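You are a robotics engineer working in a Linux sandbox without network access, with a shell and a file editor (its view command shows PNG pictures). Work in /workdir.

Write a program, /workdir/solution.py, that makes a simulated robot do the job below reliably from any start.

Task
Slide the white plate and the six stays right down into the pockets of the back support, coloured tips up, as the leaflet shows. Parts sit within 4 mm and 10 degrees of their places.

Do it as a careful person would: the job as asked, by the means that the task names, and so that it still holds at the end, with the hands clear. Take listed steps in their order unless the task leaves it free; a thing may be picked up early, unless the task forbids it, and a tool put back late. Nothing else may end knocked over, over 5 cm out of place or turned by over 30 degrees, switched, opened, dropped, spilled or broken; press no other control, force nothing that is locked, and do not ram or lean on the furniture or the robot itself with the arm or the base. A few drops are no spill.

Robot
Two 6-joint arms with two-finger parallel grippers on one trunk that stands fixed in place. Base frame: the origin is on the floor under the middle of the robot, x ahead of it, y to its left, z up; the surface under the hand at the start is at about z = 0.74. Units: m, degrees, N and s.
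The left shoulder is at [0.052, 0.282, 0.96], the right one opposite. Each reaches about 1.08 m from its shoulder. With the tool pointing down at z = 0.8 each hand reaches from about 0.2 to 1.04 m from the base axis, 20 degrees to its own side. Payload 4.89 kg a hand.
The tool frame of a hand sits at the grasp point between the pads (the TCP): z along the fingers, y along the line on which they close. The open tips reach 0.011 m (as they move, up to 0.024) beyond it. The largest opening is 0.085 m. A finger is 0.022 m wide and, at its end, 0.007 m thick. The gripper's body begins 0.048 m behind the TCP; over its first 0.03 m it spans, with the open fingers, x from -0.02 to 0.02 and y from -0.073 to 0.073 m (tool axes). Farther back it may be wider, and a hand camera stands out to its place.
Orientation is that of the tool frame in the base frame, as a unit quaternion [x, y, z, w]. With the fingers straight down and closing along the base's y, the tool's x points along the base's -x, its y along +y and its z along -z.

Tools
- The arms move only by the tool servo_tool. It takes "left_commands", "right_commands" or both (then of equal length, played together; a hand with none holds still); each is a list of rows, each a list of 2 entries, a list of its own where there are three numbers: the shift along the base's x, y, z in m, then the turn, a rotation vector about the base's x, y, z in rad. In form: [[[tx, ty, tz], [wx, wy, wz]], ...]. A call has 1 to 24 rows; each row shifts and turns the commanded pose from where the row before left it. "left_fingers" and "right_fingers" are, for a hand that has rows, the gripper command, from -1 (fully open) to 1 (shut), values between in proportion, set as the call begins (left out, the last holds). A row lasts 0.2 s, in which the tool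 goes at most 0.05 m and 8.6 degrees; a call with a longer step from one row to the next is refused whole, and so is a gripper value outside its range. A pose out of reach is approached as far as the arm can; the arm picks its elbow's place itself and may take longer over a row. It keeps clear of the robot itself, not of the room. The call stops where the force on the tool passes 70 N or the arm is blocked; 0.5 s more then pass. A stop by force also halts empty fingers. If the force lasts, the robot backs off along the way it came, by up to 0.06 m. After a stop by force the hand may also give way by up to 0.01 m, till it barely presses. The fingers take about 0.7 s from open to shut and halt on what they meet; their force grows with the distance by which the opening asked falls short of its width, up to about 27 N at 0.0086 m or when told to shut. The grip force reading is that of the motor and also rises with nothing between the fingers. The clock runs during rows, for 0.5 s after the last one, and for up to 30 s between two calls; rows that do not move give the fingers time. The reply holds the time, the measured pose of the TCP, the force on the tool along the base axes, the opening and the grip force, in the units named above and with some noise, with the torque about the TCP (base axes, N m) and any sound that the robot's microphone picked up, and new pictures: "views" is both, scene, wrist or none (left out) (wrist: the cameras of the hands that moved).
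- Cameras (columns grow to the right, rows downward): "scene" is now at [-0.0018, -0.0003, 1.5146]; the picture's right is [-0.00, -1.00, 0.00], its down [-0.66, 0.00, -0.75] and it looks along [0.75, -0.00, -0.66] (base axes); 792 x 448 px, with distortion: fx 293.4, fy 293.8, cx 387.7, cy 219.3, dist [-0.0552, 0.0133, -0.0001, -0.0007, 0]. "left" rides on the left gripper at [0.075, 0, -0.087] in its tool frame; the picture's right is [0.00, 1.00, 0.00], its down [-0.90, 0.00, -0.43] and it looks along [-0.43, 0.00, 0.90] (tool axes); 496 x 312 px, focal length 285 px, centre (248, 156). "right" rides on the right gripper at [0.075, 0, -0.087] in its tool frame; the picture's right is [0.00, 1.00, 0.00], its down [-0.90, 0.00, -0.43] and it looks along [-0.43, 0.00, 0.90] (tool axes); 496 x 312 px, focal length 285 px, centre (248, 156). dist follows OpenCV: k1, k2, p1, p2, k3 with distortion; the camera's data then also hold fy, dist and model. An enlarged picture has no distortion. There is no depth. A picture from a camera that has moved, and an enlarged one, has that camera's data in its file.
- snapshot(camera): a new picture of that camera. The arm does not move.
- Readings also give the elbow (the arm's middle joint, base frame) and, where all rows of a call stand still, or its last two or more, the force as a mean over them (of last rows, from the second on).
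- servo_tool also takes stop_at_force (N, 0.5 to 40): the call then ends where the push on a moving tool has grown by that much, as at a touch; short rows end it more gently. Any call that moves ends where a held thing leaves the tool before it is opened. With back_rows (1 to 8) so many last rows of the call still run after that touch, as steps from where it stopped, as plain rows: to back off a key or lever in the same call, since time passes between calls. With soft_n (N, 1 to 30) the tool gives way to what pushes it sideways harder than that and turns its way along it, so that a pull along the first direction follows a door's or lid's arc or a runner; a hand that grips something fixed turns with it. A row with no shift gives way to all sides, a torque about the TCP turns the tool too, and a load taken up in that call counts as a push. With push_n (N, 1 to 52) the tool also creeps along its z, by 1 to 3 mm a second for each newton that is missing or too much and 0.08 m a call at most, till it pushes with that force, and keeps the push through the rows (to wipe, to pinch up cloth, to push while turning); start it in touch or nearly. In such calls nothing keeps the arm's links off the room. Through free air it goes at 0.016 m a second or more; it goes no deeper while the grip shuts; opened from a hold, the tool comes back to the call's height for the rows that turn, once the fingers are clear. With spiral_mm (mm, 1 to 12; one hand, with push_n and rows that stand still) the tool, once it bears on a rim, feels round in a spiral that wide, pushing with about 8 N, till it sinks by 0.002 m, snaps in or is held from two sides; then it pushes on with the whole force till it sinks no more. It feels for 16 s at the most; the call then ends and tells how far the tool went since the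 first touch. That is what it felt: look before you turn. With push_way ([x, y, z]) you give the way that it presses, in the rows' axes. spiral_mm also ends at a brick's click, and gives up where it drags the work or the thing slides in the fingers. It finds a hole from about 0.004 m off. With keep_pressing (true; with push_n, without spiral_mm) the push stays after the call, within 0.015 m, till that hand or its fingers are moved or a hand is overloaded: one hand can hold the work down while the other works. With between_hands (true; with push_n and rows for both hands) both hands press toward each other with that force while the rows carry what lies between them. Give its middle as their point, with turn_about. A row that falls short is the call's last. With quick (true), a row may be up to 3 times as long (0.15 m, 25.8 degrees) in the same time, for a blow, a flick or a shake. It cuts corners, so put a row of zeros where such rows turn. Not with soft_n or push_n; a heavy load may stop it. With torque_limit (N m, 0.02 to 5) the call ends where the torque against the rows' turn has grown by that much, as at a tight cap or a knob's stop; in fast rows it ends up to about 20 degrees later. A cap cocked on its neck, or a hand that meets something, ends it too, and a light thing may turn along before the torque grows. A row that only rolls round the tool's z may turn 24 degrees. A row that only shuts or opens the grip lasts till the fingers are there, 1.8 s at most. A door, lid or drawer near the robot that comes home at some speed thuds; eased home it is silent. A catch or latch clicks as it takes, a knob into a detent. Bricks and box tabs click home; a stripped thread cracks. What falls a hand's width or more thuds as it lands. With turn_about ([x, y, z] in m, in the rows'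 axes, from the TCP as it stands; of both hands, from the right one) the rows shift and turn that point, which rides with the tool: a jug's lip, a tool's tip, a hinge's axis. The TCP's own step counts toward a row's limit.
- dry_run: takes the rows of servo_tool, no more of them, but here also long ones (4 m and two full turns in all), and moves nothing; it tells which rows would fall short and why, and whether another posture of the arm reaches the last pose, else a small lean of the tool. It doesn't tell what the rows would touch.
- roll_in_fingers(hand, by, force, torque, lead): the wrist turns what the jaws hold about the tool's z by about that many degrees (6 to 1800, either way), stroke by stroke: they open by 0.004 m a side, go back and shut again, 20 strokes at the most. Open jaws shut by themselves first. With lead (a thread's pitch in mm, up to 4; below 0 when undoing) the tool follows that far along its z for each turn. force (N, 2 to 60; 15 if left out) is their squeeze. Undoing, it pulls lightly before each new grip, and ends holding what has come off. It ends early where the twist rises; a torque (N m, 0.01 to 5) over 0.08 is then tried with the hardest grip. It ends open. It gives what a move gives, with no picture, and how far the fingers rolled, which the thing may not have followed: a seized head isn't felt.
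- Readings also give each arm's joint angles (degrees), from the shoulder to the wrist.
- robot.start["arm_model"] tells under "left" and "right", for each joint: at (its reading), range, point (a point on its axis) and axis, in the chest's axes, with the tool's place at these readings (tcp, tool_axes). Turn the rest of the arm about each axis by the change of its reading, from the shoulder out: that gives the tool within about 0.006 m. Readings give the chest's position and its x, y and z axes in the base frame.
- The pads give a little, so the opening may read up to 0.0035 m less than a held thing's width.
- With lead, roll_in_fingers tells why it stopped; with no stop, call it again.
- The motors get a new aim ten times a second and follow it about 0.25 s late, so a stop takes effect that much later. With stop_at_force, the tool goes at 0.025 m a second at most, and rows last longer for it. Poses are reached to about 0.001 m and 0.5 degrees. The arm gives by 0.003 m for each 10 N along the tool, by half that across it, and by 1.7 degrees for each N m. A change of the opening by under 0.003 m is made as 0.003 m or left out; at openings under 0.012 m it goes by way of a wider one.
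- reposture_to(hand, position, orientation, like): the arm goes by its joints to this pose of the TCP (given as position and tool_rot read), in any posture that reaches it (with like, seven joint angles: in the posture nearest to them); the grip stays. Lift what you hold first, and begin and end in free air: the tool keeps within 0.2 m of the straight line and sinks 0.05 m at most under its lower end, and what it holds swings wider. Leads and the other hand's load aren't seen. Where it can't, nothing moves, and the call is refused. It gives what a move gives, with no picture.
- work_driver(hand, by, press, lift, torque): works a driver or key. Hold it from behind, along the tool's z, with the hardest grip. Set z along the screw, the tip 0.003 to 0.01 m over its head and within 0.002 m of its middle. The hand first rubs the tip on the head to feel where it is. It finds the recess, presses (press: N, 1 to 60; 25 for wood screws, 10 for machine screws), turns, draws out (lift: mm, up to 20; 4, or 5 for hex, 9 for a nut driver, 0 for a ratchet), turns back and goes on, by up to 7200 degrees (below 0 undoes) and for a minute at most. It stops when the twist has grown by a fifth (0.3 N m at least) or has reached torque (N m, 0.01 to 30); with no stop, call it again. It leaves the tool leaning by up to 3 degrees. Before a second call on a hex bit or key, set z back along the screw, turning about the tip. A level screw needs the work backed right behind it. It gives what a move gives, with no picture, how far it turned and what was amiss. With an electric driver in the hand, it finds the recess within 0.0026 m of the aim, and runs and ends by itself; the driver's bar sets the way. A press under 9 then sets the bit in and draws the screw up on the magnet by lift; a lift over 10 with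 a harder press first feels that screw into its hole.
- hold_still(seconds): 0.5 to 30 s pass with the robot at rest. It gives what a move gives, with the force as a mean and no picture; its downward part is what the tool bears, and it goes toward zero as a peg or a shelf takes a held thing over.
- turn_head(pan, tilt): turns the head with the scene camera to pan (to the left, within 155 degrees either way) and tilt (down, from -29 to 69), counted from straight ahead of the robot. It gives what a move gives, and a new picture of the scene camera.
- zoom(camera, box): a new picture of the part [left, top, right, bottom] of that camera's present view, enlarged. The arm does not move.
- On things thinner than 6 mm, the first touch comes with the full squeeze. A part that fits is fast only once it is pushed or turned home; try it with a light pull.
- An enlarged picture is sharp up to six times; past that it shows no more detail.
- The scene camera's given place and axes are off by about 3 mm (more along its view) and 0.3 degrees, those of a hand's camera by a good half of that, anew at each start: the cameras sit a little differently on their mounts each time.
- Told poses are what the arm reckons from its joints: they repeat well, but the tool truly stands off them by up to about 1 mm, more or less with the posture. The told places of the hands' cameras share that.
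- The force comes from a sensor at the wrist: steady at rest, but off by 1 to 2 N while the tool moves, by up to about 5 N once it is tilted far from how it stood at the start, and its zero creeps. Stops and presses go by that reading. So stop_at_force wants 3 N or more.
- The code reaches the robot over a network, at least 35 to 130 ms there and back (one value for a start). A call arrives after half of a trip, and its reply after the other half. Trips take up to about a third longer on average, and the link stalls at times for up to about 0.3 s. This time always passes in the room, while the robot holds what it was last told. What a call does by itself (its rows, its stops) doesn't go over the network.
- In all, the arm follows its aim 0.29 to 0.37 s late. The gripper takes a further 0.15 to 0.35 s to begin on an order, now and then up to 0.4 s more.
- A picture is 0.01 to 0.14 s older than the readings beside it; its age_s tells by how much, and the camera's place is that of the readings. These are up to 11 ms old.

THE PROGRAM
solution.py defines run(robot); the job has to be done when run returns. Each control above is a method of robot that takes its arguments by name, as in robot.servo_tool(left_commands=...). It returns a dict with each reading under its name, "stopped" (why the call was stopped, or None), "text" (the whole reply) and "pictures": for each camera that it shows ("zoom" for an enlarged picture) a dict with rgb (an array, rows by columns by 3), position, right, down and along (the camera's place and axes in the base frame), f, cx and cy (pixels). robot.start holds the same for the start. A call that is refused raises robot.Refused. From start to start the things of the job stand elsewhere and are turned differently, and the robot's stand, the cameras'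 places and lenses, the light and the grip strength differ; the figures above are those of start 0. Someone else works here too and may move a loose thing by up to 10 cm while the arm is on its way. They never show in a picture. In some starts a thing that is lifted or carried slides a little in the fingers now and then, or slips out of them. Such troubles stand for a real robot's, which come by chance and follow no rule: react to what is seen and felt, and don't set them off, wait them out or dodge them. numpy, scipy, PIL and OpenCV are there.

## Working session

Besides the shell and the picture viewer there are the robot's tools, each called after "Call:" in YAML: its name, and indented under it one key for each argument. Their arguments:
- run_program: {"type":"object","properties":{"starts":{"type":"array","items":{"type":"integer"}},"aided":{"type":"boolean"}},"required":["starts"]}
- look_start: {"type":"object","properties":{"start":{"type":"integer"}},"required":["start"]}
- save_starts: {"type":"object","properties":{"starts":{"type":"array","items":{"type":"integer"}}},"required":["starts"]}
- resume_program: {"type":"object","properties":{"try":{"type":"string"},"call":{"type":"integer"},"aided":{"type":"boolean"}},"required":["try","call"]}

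Start 0 reads:
time_s: 0.0
left_position: [0.5634, 0.2555, 1.1827]
left_tool_rot: [0.0, 1.0, 0.0, 0.0]
left_force: [0.0, 0.0, 0.0]
left_torque: [0.0, 0.0, 0.0]
left_finger_gap: 0.0852
left_finger_force: 0.1
left_joint angles: [3.4, 3.0, 0.0, 81.1, 84.1, 90.0, 3.4]
left_elbow: [0.082, 0.4119, 1.384]
right_position: [0.5319, -0.1762, 1.1806]
right_tool_rot: [0.001, 1.0, 0.001, 0.001]
right_force: [0.0, 0.0, 0.0]
right_torque: [0.0, 0.0, 0.0]
right_finger_gap: 0.0852
right_finger_force: 0.0
right_joint angles: [12.7, 3.2, 0.0, 81.2, 84.5, 90.0, 12.7]
right_elbow: [0.081, -0.408, 1.384]
chest position: [-0.0001, 0.0, 0.96]
chest axes: [[1.0, -0.0004, 0.0], [0.0004, 1.0, 0.0], [0.0, 0.0, 1.0]]
head pan, tilt: [-0.2, 41.2]
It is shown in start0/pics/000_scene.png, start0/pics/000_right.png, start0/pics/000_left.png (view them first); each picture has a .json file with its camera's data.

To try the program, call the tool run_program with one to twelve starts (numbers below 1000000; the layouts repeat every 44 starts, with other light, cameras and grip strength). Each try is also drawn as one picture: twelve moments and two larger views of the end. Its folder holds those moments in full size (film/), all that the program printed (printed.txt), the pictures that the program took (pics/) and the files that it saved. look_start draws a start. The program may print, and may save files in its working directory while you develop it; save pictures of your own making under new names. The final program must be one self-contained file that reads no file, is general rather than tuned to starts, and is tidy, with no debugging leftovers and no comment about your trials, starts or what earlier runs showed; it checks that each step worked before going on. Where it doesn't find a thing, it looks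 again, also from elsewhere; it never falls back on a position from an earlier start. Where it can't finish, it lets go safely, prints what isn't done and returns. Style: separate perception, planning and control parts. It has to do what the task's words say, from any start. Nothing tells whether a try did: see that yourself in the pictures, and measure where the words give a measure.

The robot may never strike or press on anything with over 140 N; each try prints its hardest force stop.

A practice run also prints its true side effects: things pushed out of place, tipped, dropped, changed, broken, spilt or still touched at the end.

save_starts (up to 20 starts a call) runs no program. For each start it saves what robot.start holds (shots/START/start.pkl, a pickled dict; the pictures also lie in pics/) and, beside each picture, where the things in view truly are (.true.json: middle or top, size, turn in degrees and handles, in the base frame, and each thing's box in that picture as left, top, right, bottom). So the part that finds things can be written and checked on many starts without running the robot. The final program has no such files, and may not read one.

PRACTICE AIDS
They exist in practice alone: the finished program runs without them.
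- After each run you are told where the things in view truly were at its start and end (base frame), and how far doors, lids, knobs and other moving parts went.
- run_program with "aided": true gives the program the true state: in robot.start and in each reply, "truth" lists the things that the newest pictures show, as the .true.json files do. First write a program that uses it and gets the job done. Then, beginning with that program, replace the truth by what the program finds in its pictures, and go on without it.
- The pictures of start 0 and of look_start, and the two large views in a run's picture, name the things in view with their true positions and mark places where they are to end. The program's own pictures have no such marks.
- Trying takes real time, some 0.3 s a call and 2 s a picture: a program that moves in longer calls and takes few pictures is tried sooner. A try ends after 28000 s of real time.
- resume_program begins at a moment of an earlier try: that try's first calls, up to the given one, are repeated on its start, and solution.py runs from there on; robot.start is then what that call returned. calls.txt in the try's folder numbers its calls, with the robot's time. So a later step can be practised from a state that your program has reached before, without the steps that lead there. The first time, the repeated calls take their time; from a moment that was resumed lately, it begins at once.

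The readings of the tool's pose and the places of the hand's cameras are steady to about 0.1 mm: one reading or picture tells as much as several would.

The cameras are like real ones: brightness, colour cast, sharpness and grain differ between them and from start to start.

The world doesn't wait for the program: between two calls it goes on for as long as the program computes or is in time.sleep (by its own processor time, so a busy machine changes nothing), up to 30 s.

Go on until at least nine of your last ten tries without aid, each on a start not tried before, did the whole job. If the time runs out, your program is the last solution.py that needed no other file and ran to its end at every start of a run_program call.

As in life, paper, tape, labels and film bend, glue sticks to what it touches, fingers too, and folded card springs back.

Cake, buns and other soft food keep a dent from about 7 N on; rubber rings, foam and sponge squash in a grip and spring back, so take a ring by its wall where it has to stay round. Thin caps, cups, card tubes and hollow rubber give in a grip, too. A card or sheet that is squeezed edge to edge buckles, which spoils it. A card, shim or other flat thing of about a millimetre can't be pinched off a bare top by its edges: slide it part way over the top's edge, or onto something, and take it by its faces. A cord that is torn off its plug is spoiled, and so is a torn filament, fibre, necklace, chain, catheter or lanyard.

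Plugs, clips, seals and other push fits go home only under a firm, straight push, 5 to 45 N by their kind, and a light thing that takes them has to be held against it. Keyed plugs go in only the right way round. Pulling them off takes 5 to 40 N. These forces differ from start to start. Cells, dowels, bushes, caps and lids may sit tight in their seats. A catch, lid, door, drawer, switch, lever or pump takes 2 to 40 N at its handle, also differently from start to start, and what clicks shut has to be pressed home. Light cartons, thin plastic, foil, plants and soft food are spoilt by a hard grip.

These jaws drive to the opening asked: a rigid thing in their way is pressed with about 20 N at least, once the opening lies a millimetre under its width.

```bash
cd /workdir; ls -laR . | head -50; cat start0/pics/*.json; nproc; free -g
```

```text
.:
total 16
drwxr-xr-x  4 agent agent 4096 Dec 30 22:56 .
drwxr-xr-x 22 root  root  4096 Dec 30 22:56 ..
drwxr-xr-x  2 agent agent 4096 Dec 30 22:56 pics
drwxr-xr-x  3 agent agent 4096 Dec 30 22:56 start0

./pics:
total 8
drwxr-xr-x 2 agent agent 4096 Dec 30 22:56 .
drwxr-xr-x 4 agent agent 4096 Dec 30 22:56 ..

./start0:
total 12
drwxr-xr-x 3 agent agent 4096 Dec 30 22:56 .
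drwxr-xr-x 4 agent agent 4096 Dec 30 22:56 ..
drwxr-xr-x 2 agent agent 4096 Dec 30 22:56 pics

./start0/pics:
total 916
drwxr-xr-x 2 agent agent   4096 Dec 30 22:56 .
drwxr-xr-x 3 agent agent   4096 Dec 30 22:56 ..
-rw-r--r-- 1 agent agent    194 Jan  1  1970 000_left.json
-rw-r--r-- 1 agent agent 217367 Jan  1  1970 000_left.png
-rw-r--r-- 1 agent agent    195 Jan  1  1970 000_right.json
-rw-r--r-- 1 agent agent 198950 Jan  1  1970 000_right.png
-rw-r--r-- 1 agent agent    277 Jan  1  1970 000_scene.json
-rw-r--r-- 1 agent agent 491703 Jan  1  1970 000_scene.png
{"position": [0.4883, 0.2552, 1.2699], "right": [0.0002, 1.0, -0.0002], "down": [0.9035, -0.0, 0.4286], "along": [0.4286, -0.0003, -0.9035], "f": 284.7, "cx": 248.0, "cy": 156.0, "age_s": 0.033}{"position": [0.4563, -0.1761, 1.2684], "right": [0.0004, 1.0, 0.0012], "down": [0.9034, -0.0009, 0.4289], "along": [0.4289, 0.0009, -0.9034], "f": 284.7, "cx": 248.0, "cy": 156.0, "age_s": 0.03}{"position": [-0.0018, -0.0003, 1.5146], "right": [-0.0031, -1.0, 0.0], "down": [-0.6588, 0.002, -0.7523], "along": [0.7523, -0.0023, -0.6588], "f": 293.4, "cx": 387.7, "cy": 219.3, "fy": 293.8, "dist": [-0.0552, 0.0133, -0.0001, -0.0007, 0], "model": "radial", "age_s": 0.019}2
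               total        used        free      shared  buff/cache   available
Mem:               3           0           3           0           0           3
Swap:              0           0           0
```

View /workdir/start0/pics/000_scene.png

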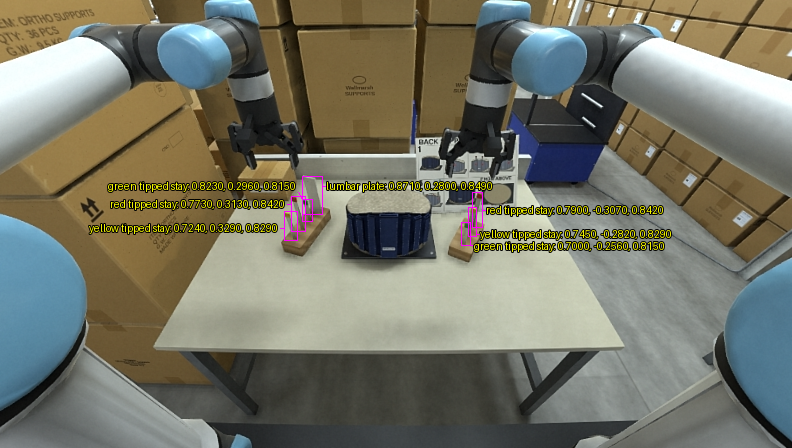

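View /workdir/start0/pics/000_right.png

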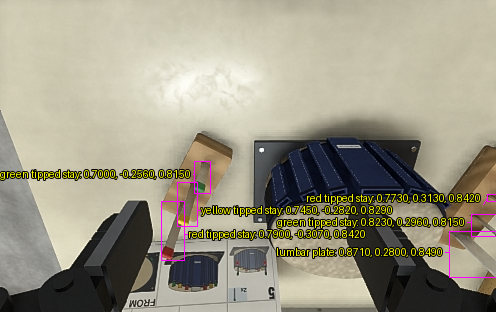

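View /workdir/start0/pics/000_left.png

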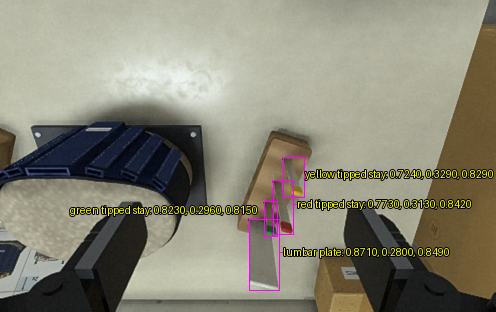

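Call:
save_starts:
  starts: [0,1,2,3,4,5,6,7,8,9,10,11,12,13,14,15,16,17,18,19]

```text
shots/0: start.pkl, pics/000_scene.true.json, pics/000_right.true.json, pics/000_left.true.json
shots/1: start.pkl, pics/000_scene.true.json, pics/000_right.true.json, pics/000_left.true.json
shots/2: start.pkl, pics/000_scene.true.json, pics/000_right.true.json, pics/000_left.true.json
shots/3: start.pkl, pics/000_scene.true.json, pics/000_right.true.json, pics/000_left.true.json
shots/4: start.pkl, pics/000_scene.true.json, pics/000_right.true.json, pics/000_left.true.json
shots/5: start.pkl, pics/000_scene.true.json, pics/000_right.true.json, pics/000_left.true.json
shots/6: start.pkl, pics/000_scene.true.json, pics/000_right.true.json, pics/000_left.true.json
shots/7: start.pkl, pics/000_scene.true.json, pics/000_right.true.json, pics/000_left.true.json
shots/8: start.pkl, pics/000_scene.true.json, pics/000_right.true.json, pics/000_left.true.json
shots/9: start.pkl, pics/000_scene.true.json, pics/000_right.true.json, pics/000_left.true.json
shots/10: start.pkl, pics/000_scene.true.json, pics/000_right.true.json, pics/000_left.true.json
shots/11: start.pkl, pics/000_scene.true.json, pics/000_right.true.json, pics/000_left.true.json
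shots/12: start.pkl, pics/000_scene.true.json, pics/000_right.true.json, pics/000_left.true.json
shots/13: start.pkl, pics/000_scene.true.json, pics/000_right.true.json, pics/000_left.true.json
shots/14: start.pkl, pics/000_scene.true.json, pics/000_right.true.json, pics/000_left.true.json
shots/15: start.pkl, pics/000_scene.true.json, pics/000_right.true.json, pics/000_left.true.json
shots/16: start.pkl, pics/000_scene.true.json, pics/000_right.true.json, pics/000_left.true.json
shots/17: start.pkl, pics/000_scene.true.json, pics/000_right.true.json, pics/000_left.true.json
shots/18: start.pkl, pics/000_scene.true.json, pics/000_right.true.json, pics/000_left.true.json
shots/19: start.pkl, pics/000_scene.true.json, pics/000_right.true.json, pics/000_left.true.json
```

Call:
look_start:
  start: 1

```text
time_s: 0.0
left_position: [0.5911, 0.3059, 1.1622]
left_tool_rot: [0.0, 1.0, 0.0, 0.0]
left_force: [0.0, 0.0, 0.0]
left_torque: [0.0, 0.0, 0.0]
left_finger_gap: 0.0851
left_finger_force: 0.0
left_joint angles: [-2.2, 4.7, 0.0, 82.3, 87.0, 90.0, -2.2]
left_elbow: [0.0951, 0.414, 1.384]
right_position: [0.5053, -0.2425, 1.1945]
right_tool_rot: [0.0, 1.0, 0.0, 0.0]
right_force: [0.0, 0.0, 0.0]
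right_torque: [0.0, 0.0, 0.0]
right_finger_gap: 0.0851
right_finger_force: 0.2
right_joint angles: [5.5, -3.8, 0.0, 86.0, 82.3, 90.0, 5.6]
right_elbow: [0.031, -0.4161, 1.384]
chest position: [-0.0001, 0.0001, 0.9601]
chest axes: [[1.0, -0.0004, 0.0], [0.0004, 1.0, 0.0], [0.0, 0.0, 1.0]]
head pan, tilt: [-0.6, 41.7]
pictures: runs/002_start1/pics/000_scene.png, runs/002_start1/pics/000_right.png, runs/002_start1/pics/000_left.png
```

```bash
cd /workdir; cat shots/0/pics/000_scene.true.json; echo; cat shots/0/pics/000_left.true.json; echo; python3 -c "
import pickle
d=pickle.load(open('shots/0/start.pkl','rb'))
for k,v in d.items():
    if k=='pictures':
        for c,p in v.items(): print(c,{a:(b if a!='rgb' else b.shape) for a,b in p.items()})
    else: print(k,repr(v))
"; python3 --version; pip list 2>/dev/null
```

```text
{"time_s": 0.0, "things": [{"name": "lumbar plate", "centre": [0.871, 0.28, 0.849], "size": [0.05, 0.008, 0.202], "yaw": -109.0, "tilt": 2, "foot_top_z": [0.748, 0.95], "box": [302, 176, 322, 214]}, {"name": "red tipped stay", "centre": [0.773, 0.313, 0.842], "size": [0.018, 0.008, 0.188], "yaw": -109.0, "tilt": 2, "foot_top_z": [0.748, 0.936], "box": [291, 196, 305, 231]}, {"name": "red tipped stay", "centre": [0.79, -0.307, 0.842], "size": [0.018, 0.008, 0.188], "yaw": -119.0, "tilt": 2, "foot_top_z": [0.748, 0.936], "box": [472, 192, 482, 227]}, {"name": "yellow tipped stay", "centre": [0.724, 0.329, 0.829], "size": [0.018, 0.008, 0.162], "yaw": -109.0, "tilt": 2, "foot_top_z": [0.748, 0.91], "box": [284, 211, 297, 240]}, {"name": "yellow tipped stay", "centre": [0.745, -0.282, 0.829], "size": [0.018, 0.008, 0.162], "yaw": -119.0, "tilt": 2, "foot_top_z": [0.748, 0.91], "box": [468, 207, 476, 236]}, {"name": "green tipped stay", "centre": [0.7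, -0.256, 0.815], "size": [0.018, 0.008, 0.135], "yaw": -119.0, "tilt": 2, "foot_top_z": [0.748, 0.883], "box": [461, 222, 470, 245]}, {"name": "green tipped stay", "centre": [0.823, 0.296, 0.815], "size": [0.018, 0.008, 0.135], "yaw": -109.0, "tilt": 2, "foot_top_z": [0.748, 0.883], "box": [302, 199, 312, 221]}]}
{"time_s": 0.0, "things": [{"name": "lumbar plate", "centre": [0.871, 0.28, 0.849], "size": [0.05, 0.008, 0.202], "yaw": -109.0, "tilt": 2, "foot_top_z": [0.748, 0.95], "box": [249, 219, 279, 290]}, {"name": "red tipped stay", "centre": [0.773, 0.313, 0.842], "size": [0.018, 0.008, 0.188], "yaw": -109.0, "tilt": 2, "foot_top_z": [0.748, 0.936], "box": [273, 180, 293, 234]}, {"name": "red tipped stay", "centre": [0.79, -0.307, 0.842], "size": [0.018, 0.008, 0.188], "yaw": -119.0, "tilt": 2, "foot_top_z": [0.748, 0.936]}, {"name": "yellow tipped stay", "centre": [0.724, 0.329, 0.829], "size": [0.018, 0.008, 0.162], "yaw": -109.0, "tilt": 2, "foot_top_z": [0.748, 0.91], "box": [283, 157, 304, 197]}, {"name": "yellow tipped stay", "centre": [0.745, -0.282, 0.829], "size": [0.018, 0.008, 0.162], "yaw": -119.0, "tilt": 2, "foot_top_z": [0.748, 0.91]}, {"name": "green tipped stay", "centre": [0.7, -0.256, 0.815], "size": [0.018, 0.008, 0.135], "yaw": -119.0, "tilt": 2, "foot_top_z": [0.748, 0.883]}, {"name": "green tipped stay", "centre": [0.823, 0.296, 0.815], "size": [0.018, 0.008, 0.135], "yaw": -109.0, "tilt": 2, "foot_top_z": [0.748, 0.883], "box": [264, 201, 277, 236]}]}
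stopped None
text 'time_s: 0.0\nleft_position: [0.5634, 0.2555, 1.1827]\nleft_tool_rot: [0.0, 1.0, 0.0, 0.0]\nleft_force: [0.0, 0.0, 0.0]\nleft_torque: [0.0, 0.0, 0.0]\nleft_finger_gap: 0.0852\nleft_finger_force: 0.1\nleft_joint angles: [3.4, 3.0, 0.0, 81.1, 84.1, 90.0, 3.4]\nleft_elbow: [0.082, 0.4119, 1.384]\nright_position: [0.5319, -0.1762, 1.1806]\nright_tool_rot: [0.001, 1.0, 0.001, 0.001]\nright_force: [0.0, 0.0, 0.0]\nright_torque: [0.0, 0.0, 0.0]\nright_finger_gap: 0.0852\nright_finger_force: 0.0\nright_joint angles: [12.7, 3.2, 0.0, 81.2, 84.5, 90.0, 12.7]\nright_elbow: [0.081, -0.408, 1.384]\nchest position: [-0.0001, 0.0, 0.96]\nchest axes: [[1.0, -0.0004, 0.0], [0.0004, 1.0, 0.0], [0.0, 0.0, 1.0]]\nhead pan, tilt: [-0.2, 41.2]'
time_s 0.0
left_position [0.5634, 0.2555, 1.1827]
left_tool_rot [0.0, 1.0, 0.0, 0.0]
left_force [0.0, 0.0, 0.0]
left_torque [0.0, 0.0, 0.0]
left_finger_gap 0.0852
left_finger_force 0.1
left_joint angles [3.4, 3.0, 0.0, 81.1, 84.1, 90.0, 3.4]
left_elbow [0.082, 0.4119, 1.384]
right_position [0.5319, -0.1762, 1.1806]
right_tool_rot [0.001, 1.0, 0.001, 0.001]
right_force [0.0, 0.0, 0.0]
right_torque [0.0, 0.0, 0.0]
right_finger_gap 0.0852
right_finger_force 0.0
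right_joint angles [12.7, 3.2, 0.0, 81.2, 84.5, 90.0, 12.7]
right_elbow [0.081, -0.408, 1.384]
chest position [-0.0001, 0.0, 0.96]
chest axes [[1.0, -0.0004, 0.0], [0.0004, 1.0, 0.0], [0.0, 0.0, 1.0]]
head pan, tilt [-0.2, 41.2]
scene {'position': array([-1.8000e-03, -3.0000e-04,  1.5146e+00]), 'right': array([-0.0031, -1.    ,  0.    ]), 'down': array([-0.6588,  0.002 , -0.7523]), 'along': array([ 0.7523, -0.0023, -0.6588]), 'f': 293.4, 'cx': 387.7, 'cy': 219.3, 'fy': 293.8, 'dist': array([-0.0552,  0.0133, -0.0001, -0.0007,  0.    ]), 'model': 'radial', 'age_s': 0.019, 'rgb': (448, 792, 3)}
right {'position': array([ 0.4563, -0.1761,  1.2684]), 'right': array([4.0e-04, 1.0e+00, 1.2e-03]), 'down': array([ 9.034e-01, -9.000e-04,  4.289e-01]), 'along': array([ 4.289e-01,  9.000e-04, -9.034e-01]), 'f': 284.7, 'cx': 248.0, 'cy': 156.0, 'age_s': 0.03, 'rgb': (312, 496, 3)}
left {'position': array([0.4883, 0.2552, 1.2699]), 'right': array([ 2.e-04,  1.e+00, -2.e-04]), 'down': array([ 0.9035, -0.    ,  0.4286]), 'along': array([ 4.286e-01, -3.000e-04, -9.035e-01]), 'f': 284.7, 'cx': 248.0, 'cy': 156.0, 'age_s': 0.033, 'rgb': (312, 496, 3)}
arm_model {'left': {'at': [3.39, 2.97, 0.0, 81.14, 84.15, 89.98, 3.37], 'range': [[-170.0, 170.0], [-95.0, 112.0], [0.0, 0.0], [2.0, 164.0], [-66.0, 273.0], [-170.0, 170.0], [-175.0, 175.0]], 'point': [[0.06, 0.42, 0.0], [0.0518, 0.2822, 0.0], [0.0518, 0.2822, 0.0], [0.0816, 0.4117, 0.4244], [0.4708, 0.3886, 0.4647], [0.4633, 0.2619, 0.4647], [0.5632, 0.2559, 0.3647]], 'axis': [[0.0, 0.0, -1.0], [0.0592, 0.9982, 0.0], [0.0, 0.0, 0.0], [0.0592, 0.9982, 0.0], [-0.0592, -0.9982, 0.0], [0.9982, -0.0592, 0.0006], [-0.0006, 0.0004, 1.0]], 'slides': [False, False, False, False, False, False, False], 'tcp': [0.5633, 0.2558, 0.2227], 'tool_axes': [[-1.0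, 0.0004, -0.0006], [0.0004, 1.0, -0.0004], [0.0006, -0.0004, -1.0]]}, 'right': {'at': [12.72, 3.18, 0.0, 81.22, 84.46, 89.95, 12.75], 'range': [[-170.0, 170.0], [-95.0, 112.0], [0.0, 0.0], [2.0, 164.0], [-66.0, 273.0], [-170.0, 170.0], [-175.0, 175.0]], 'point': [[0.06, -0.42, 0.0], [0.0296, -0.2854, 0.0], [0.0296, -0.2854, 0.0], [0.0815, -0.408, 0.4243], [0.462, -0.3221, 0.4626], [0.4341, -0.1982, 0.4626], [0.5317, -0.1761, 0.3627]], 'axis': [[0.0, 0.0, 1.0], [-0.2201, 0.9755, 0.0], [0.0, 0.0, 0.0], [-0.2201, 0.9755, 0.0], [0.2201, -0.9755, 0.0], [-0.9755, -0.2201, -0.0012], [0.0009, 0.001, -1.0]], 'slides': [False, False, False, False, False, False, False], 'tcp': [0.5318, -0.176, 0.2207], 'tool_axes': [[-1.0, 0.0005, -0.0009], [0.0005, 1.0, 0.001], [0.0009, 0.001, -1.0]]}}
Python 3.13.15
```

View /workdir/runs/002_start1/pics/000_scene.png

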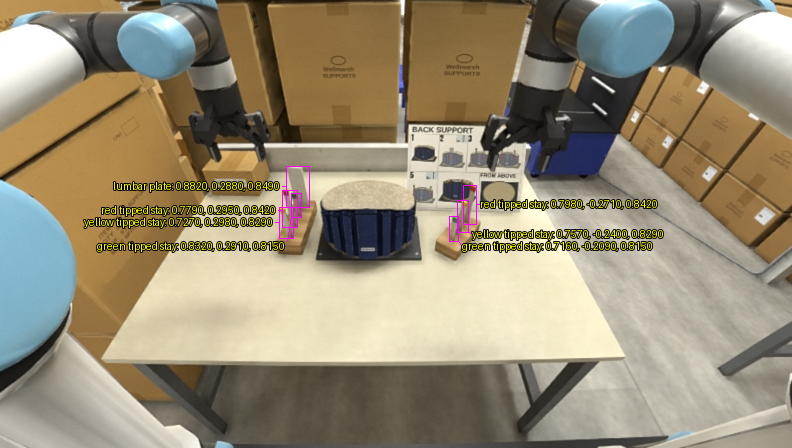

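```bash
cd /workdir; mkdir -p v; cat > mont.py <<'E'
import pickle,sys,numpy as np,cv2
ims=[]
for s in range(int(sys.argv[1]),int(sys.argv[2])):
    d=pickle.load(open(f'shots/{s}/start.pkl','rb'))
    im=d['pictures']['scene']['rgb'][100:300,230:560]
    im=cv2.resize(im,None,fx=1.2,fy=1.2,interpolation=cv2.INTER_CUBIC)
    cv2.putText(im,str(s),(5,20),0,0.7,(255,0,0),2)
    ims.append(im)
rows=[np.hstack(ims[i:i+4]) for i in range(0,len(ims),4)]
cv2.imwrite('v/mont.png',np.vstack(rows)[:,:,::-1])
E
python3 mont.py 0 20
cat > solution.py <<'E'
import numpy as np
def run(robot):
    r=robot.servo_tool(right_commands=[[[-0.03,-0.03,0],[0,0,0]]]*8, left_commands=[[[-0.02,0.02,0],[0,0,0]]]*8, views='both')
    print(r['text'])
    r=robot.zoom(camera='scene', box=[400,125,540,220])
    print(r['text'])
    print({k:(v if k!='rgb' else v.shape) for k,v in r['pictures']['zoom'].items()})
    r=robot.zoom(camera='scene', box=[325,175,455,270])
    r=robot.zoom(camera='scene', box=[260,165,390,265])
    r=robot.zoom(camera='scene', box=[410,175,540,270])
    r=robot.zoom(camera='scene', box=[260,125,540,280])
E
```

```text
(no output)
```

View /workdir/v/mont.png

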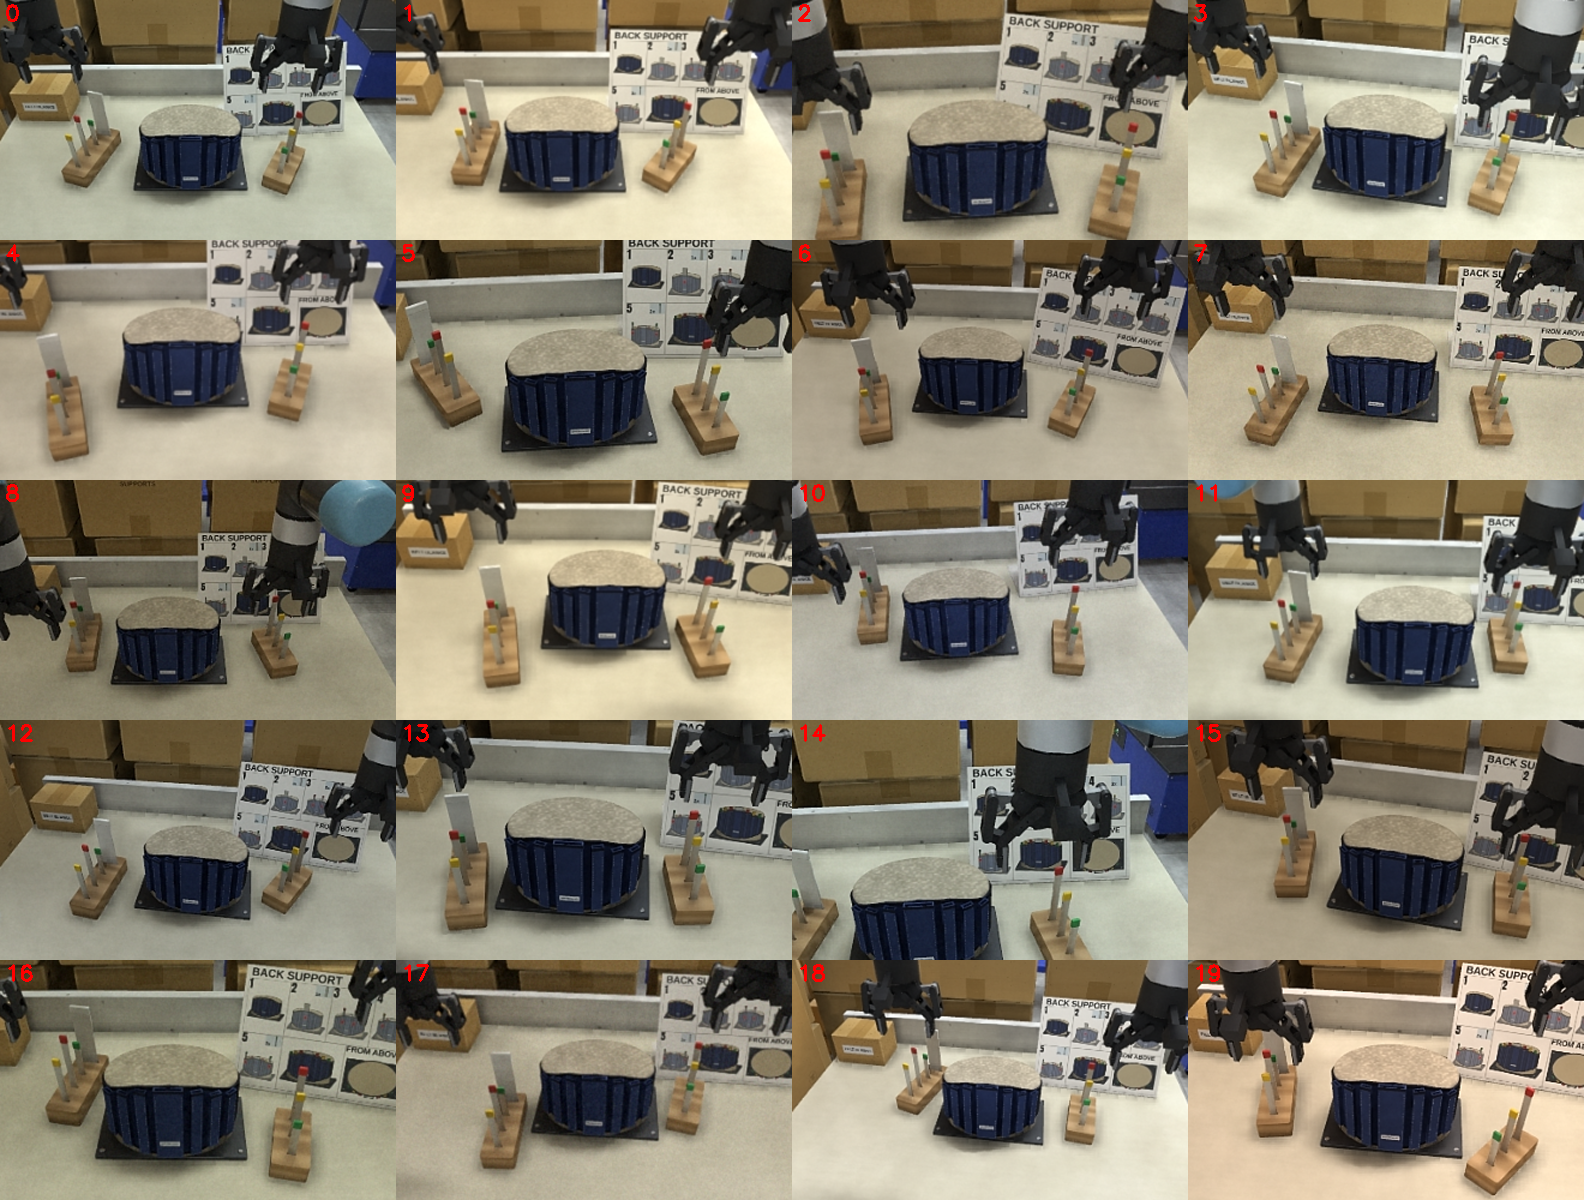

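Call:
run_program:
  starts: [0]
  aided: true

```text
start 0: the program ran to its end; ended at 3 s after 6 calls; force stops 0; side effects: none; picture: runs/003_start0/film.png
truly, at the start (base frame, m): lumbar plate middle [0.871, 0.28, 0.849], turned -109.0 degrees; red tipped stay middle [0.773, 0.313, 0.842], turned -109.0 degrees; red tipped stay middle [0.79, -0.307, 0.842], turned -119.0 degrees; yellow tipped stay middle [0.724, 0.329, 0.829], turned -109.0 degrees; yellow tipped stay middle [0.745, -0.282, 0.829], turned -119.0 degrees; green tipped stay middle [0.7, -0.256, 0.815], turned -119.0 degrees; green tipped stay middle [0.823, 0.296, 0.815], turned -109.0 degrees
truly, at the end (base frame, m): lumbar plate middle [0.871, 0.28, 0.849], turned -109.0 degrees; red tipped stay middle [0.773, 0.313, 0.842], turned -109.0 degrees; red tipped stay middle [0.79, -0.307, 0.842], turned -119.0 degrees; yellow tipped stay middle [0.724, 0.329, 0.829], turned -109.0 degrees; yellow tipped stay middle [0.745, -0.282, 0.829], turned -119.0 degrees; green tipped stay middle [0.7, -0.256, 0.815], turned -119.0 degrees; green tipped stay middle [0.823, 0.296, 0.815], turned -109.0 degrees
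time_s: 2.4
left_position: [0.4031, 0.4153, 1.1826]
left_tool_rot: [0.001, 1.0, -0.001, 0.001]
left_force: [0.7, 0.0, 0.0]
left_torque: [0.02, 0.11, 0.01]
left_finger_gap: 0.0852
left_finger_force: 0.1
left_joint angles: [-22.3, -23.5, 0.0, 102.5, 79.1, 89.8, -22.4]
left_elbow: [-0.094, 0.349, 1.35]
right_position: [0.2915, -0.4156, 1.1804]
right_tool_rot: [0.0, 1.0, 0.002, 0.003]
right_force: [0.0, 0.4, 0.6]
right_torque: [-0.05, 0.01, 0.0]
right_finger_gap: 0.0852
right_finger_force: 0.1
right_joint angles: [-34.6, -40.9, 0.0, 109.8, 69.1, 89.7, -34.6]
right_elbow: [-0.165, -0.256, 1.2808]
left joints allow a turn about the tool's z of: [150.0, -190.0]
right joints allow a turn about the tool's z of: [210.0, -140.0]
chest position: [-0.0002, 0.0, 0.96]
chest axes: [[1.0, 0.0, 0.0], [0.0, 1.0, 0.0], [0.0, 0.0, 1.0]]
head pan, tilt: [-0.2, 41.2]
4.62 times; it has an f, cx and cy of its own
{'position': array([-1.8000e-03, -2.0000e-04,  1.5146e+00]), 'right': array([-0.0026, -1.    ,  0.    ]), 'down': array([-0.6588,  0.0017, -0.7523]), 'along': array([ 0.7523, -0.002 , -0.6588]), 'f': 1354.9, 'cx': 8.4, 'cy': 443.8, 'age_s': 0.028, 'rgb': (447, 792, 3)}
```

```bash
cd /workdir; ls -R runs/003_start0; cat runs/003_start0/calls.txt
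```

```text
runs/003_start0:
calls.txt
film
film.png
pics
printed.txt
solution.py

runs/003_start0/film:
00_0s.png
01_0s.png
02_0s.png
03_2s.png
04_2s.png
05_2s.png
06_2s.png
07_2s.png
08_2s.png
09_3s.png
10_3s.png
11_3s.png

runs/003_start0/pics:
000_left.json
000_left.png
000_right.json
000_right.png
000_scene.json
000_scene.png
001_left.json
001_left.png
001_right.json
001_right.png
001_scene.json
001_scene.png
002_zoom.json
002_zoom.png
003_zoom.json
003_zoom.png
004_zoom.json
004_zoom.png
005_zoom.json
005_zoom.png
006_zoom.json
006_zoom.png
1 2.4 s servo_tool
2 2.5 s zoom
3 2.6 s zoom
4 2.7 s zoom
5 2.8 s zoom
6 2.9 s zoom
```

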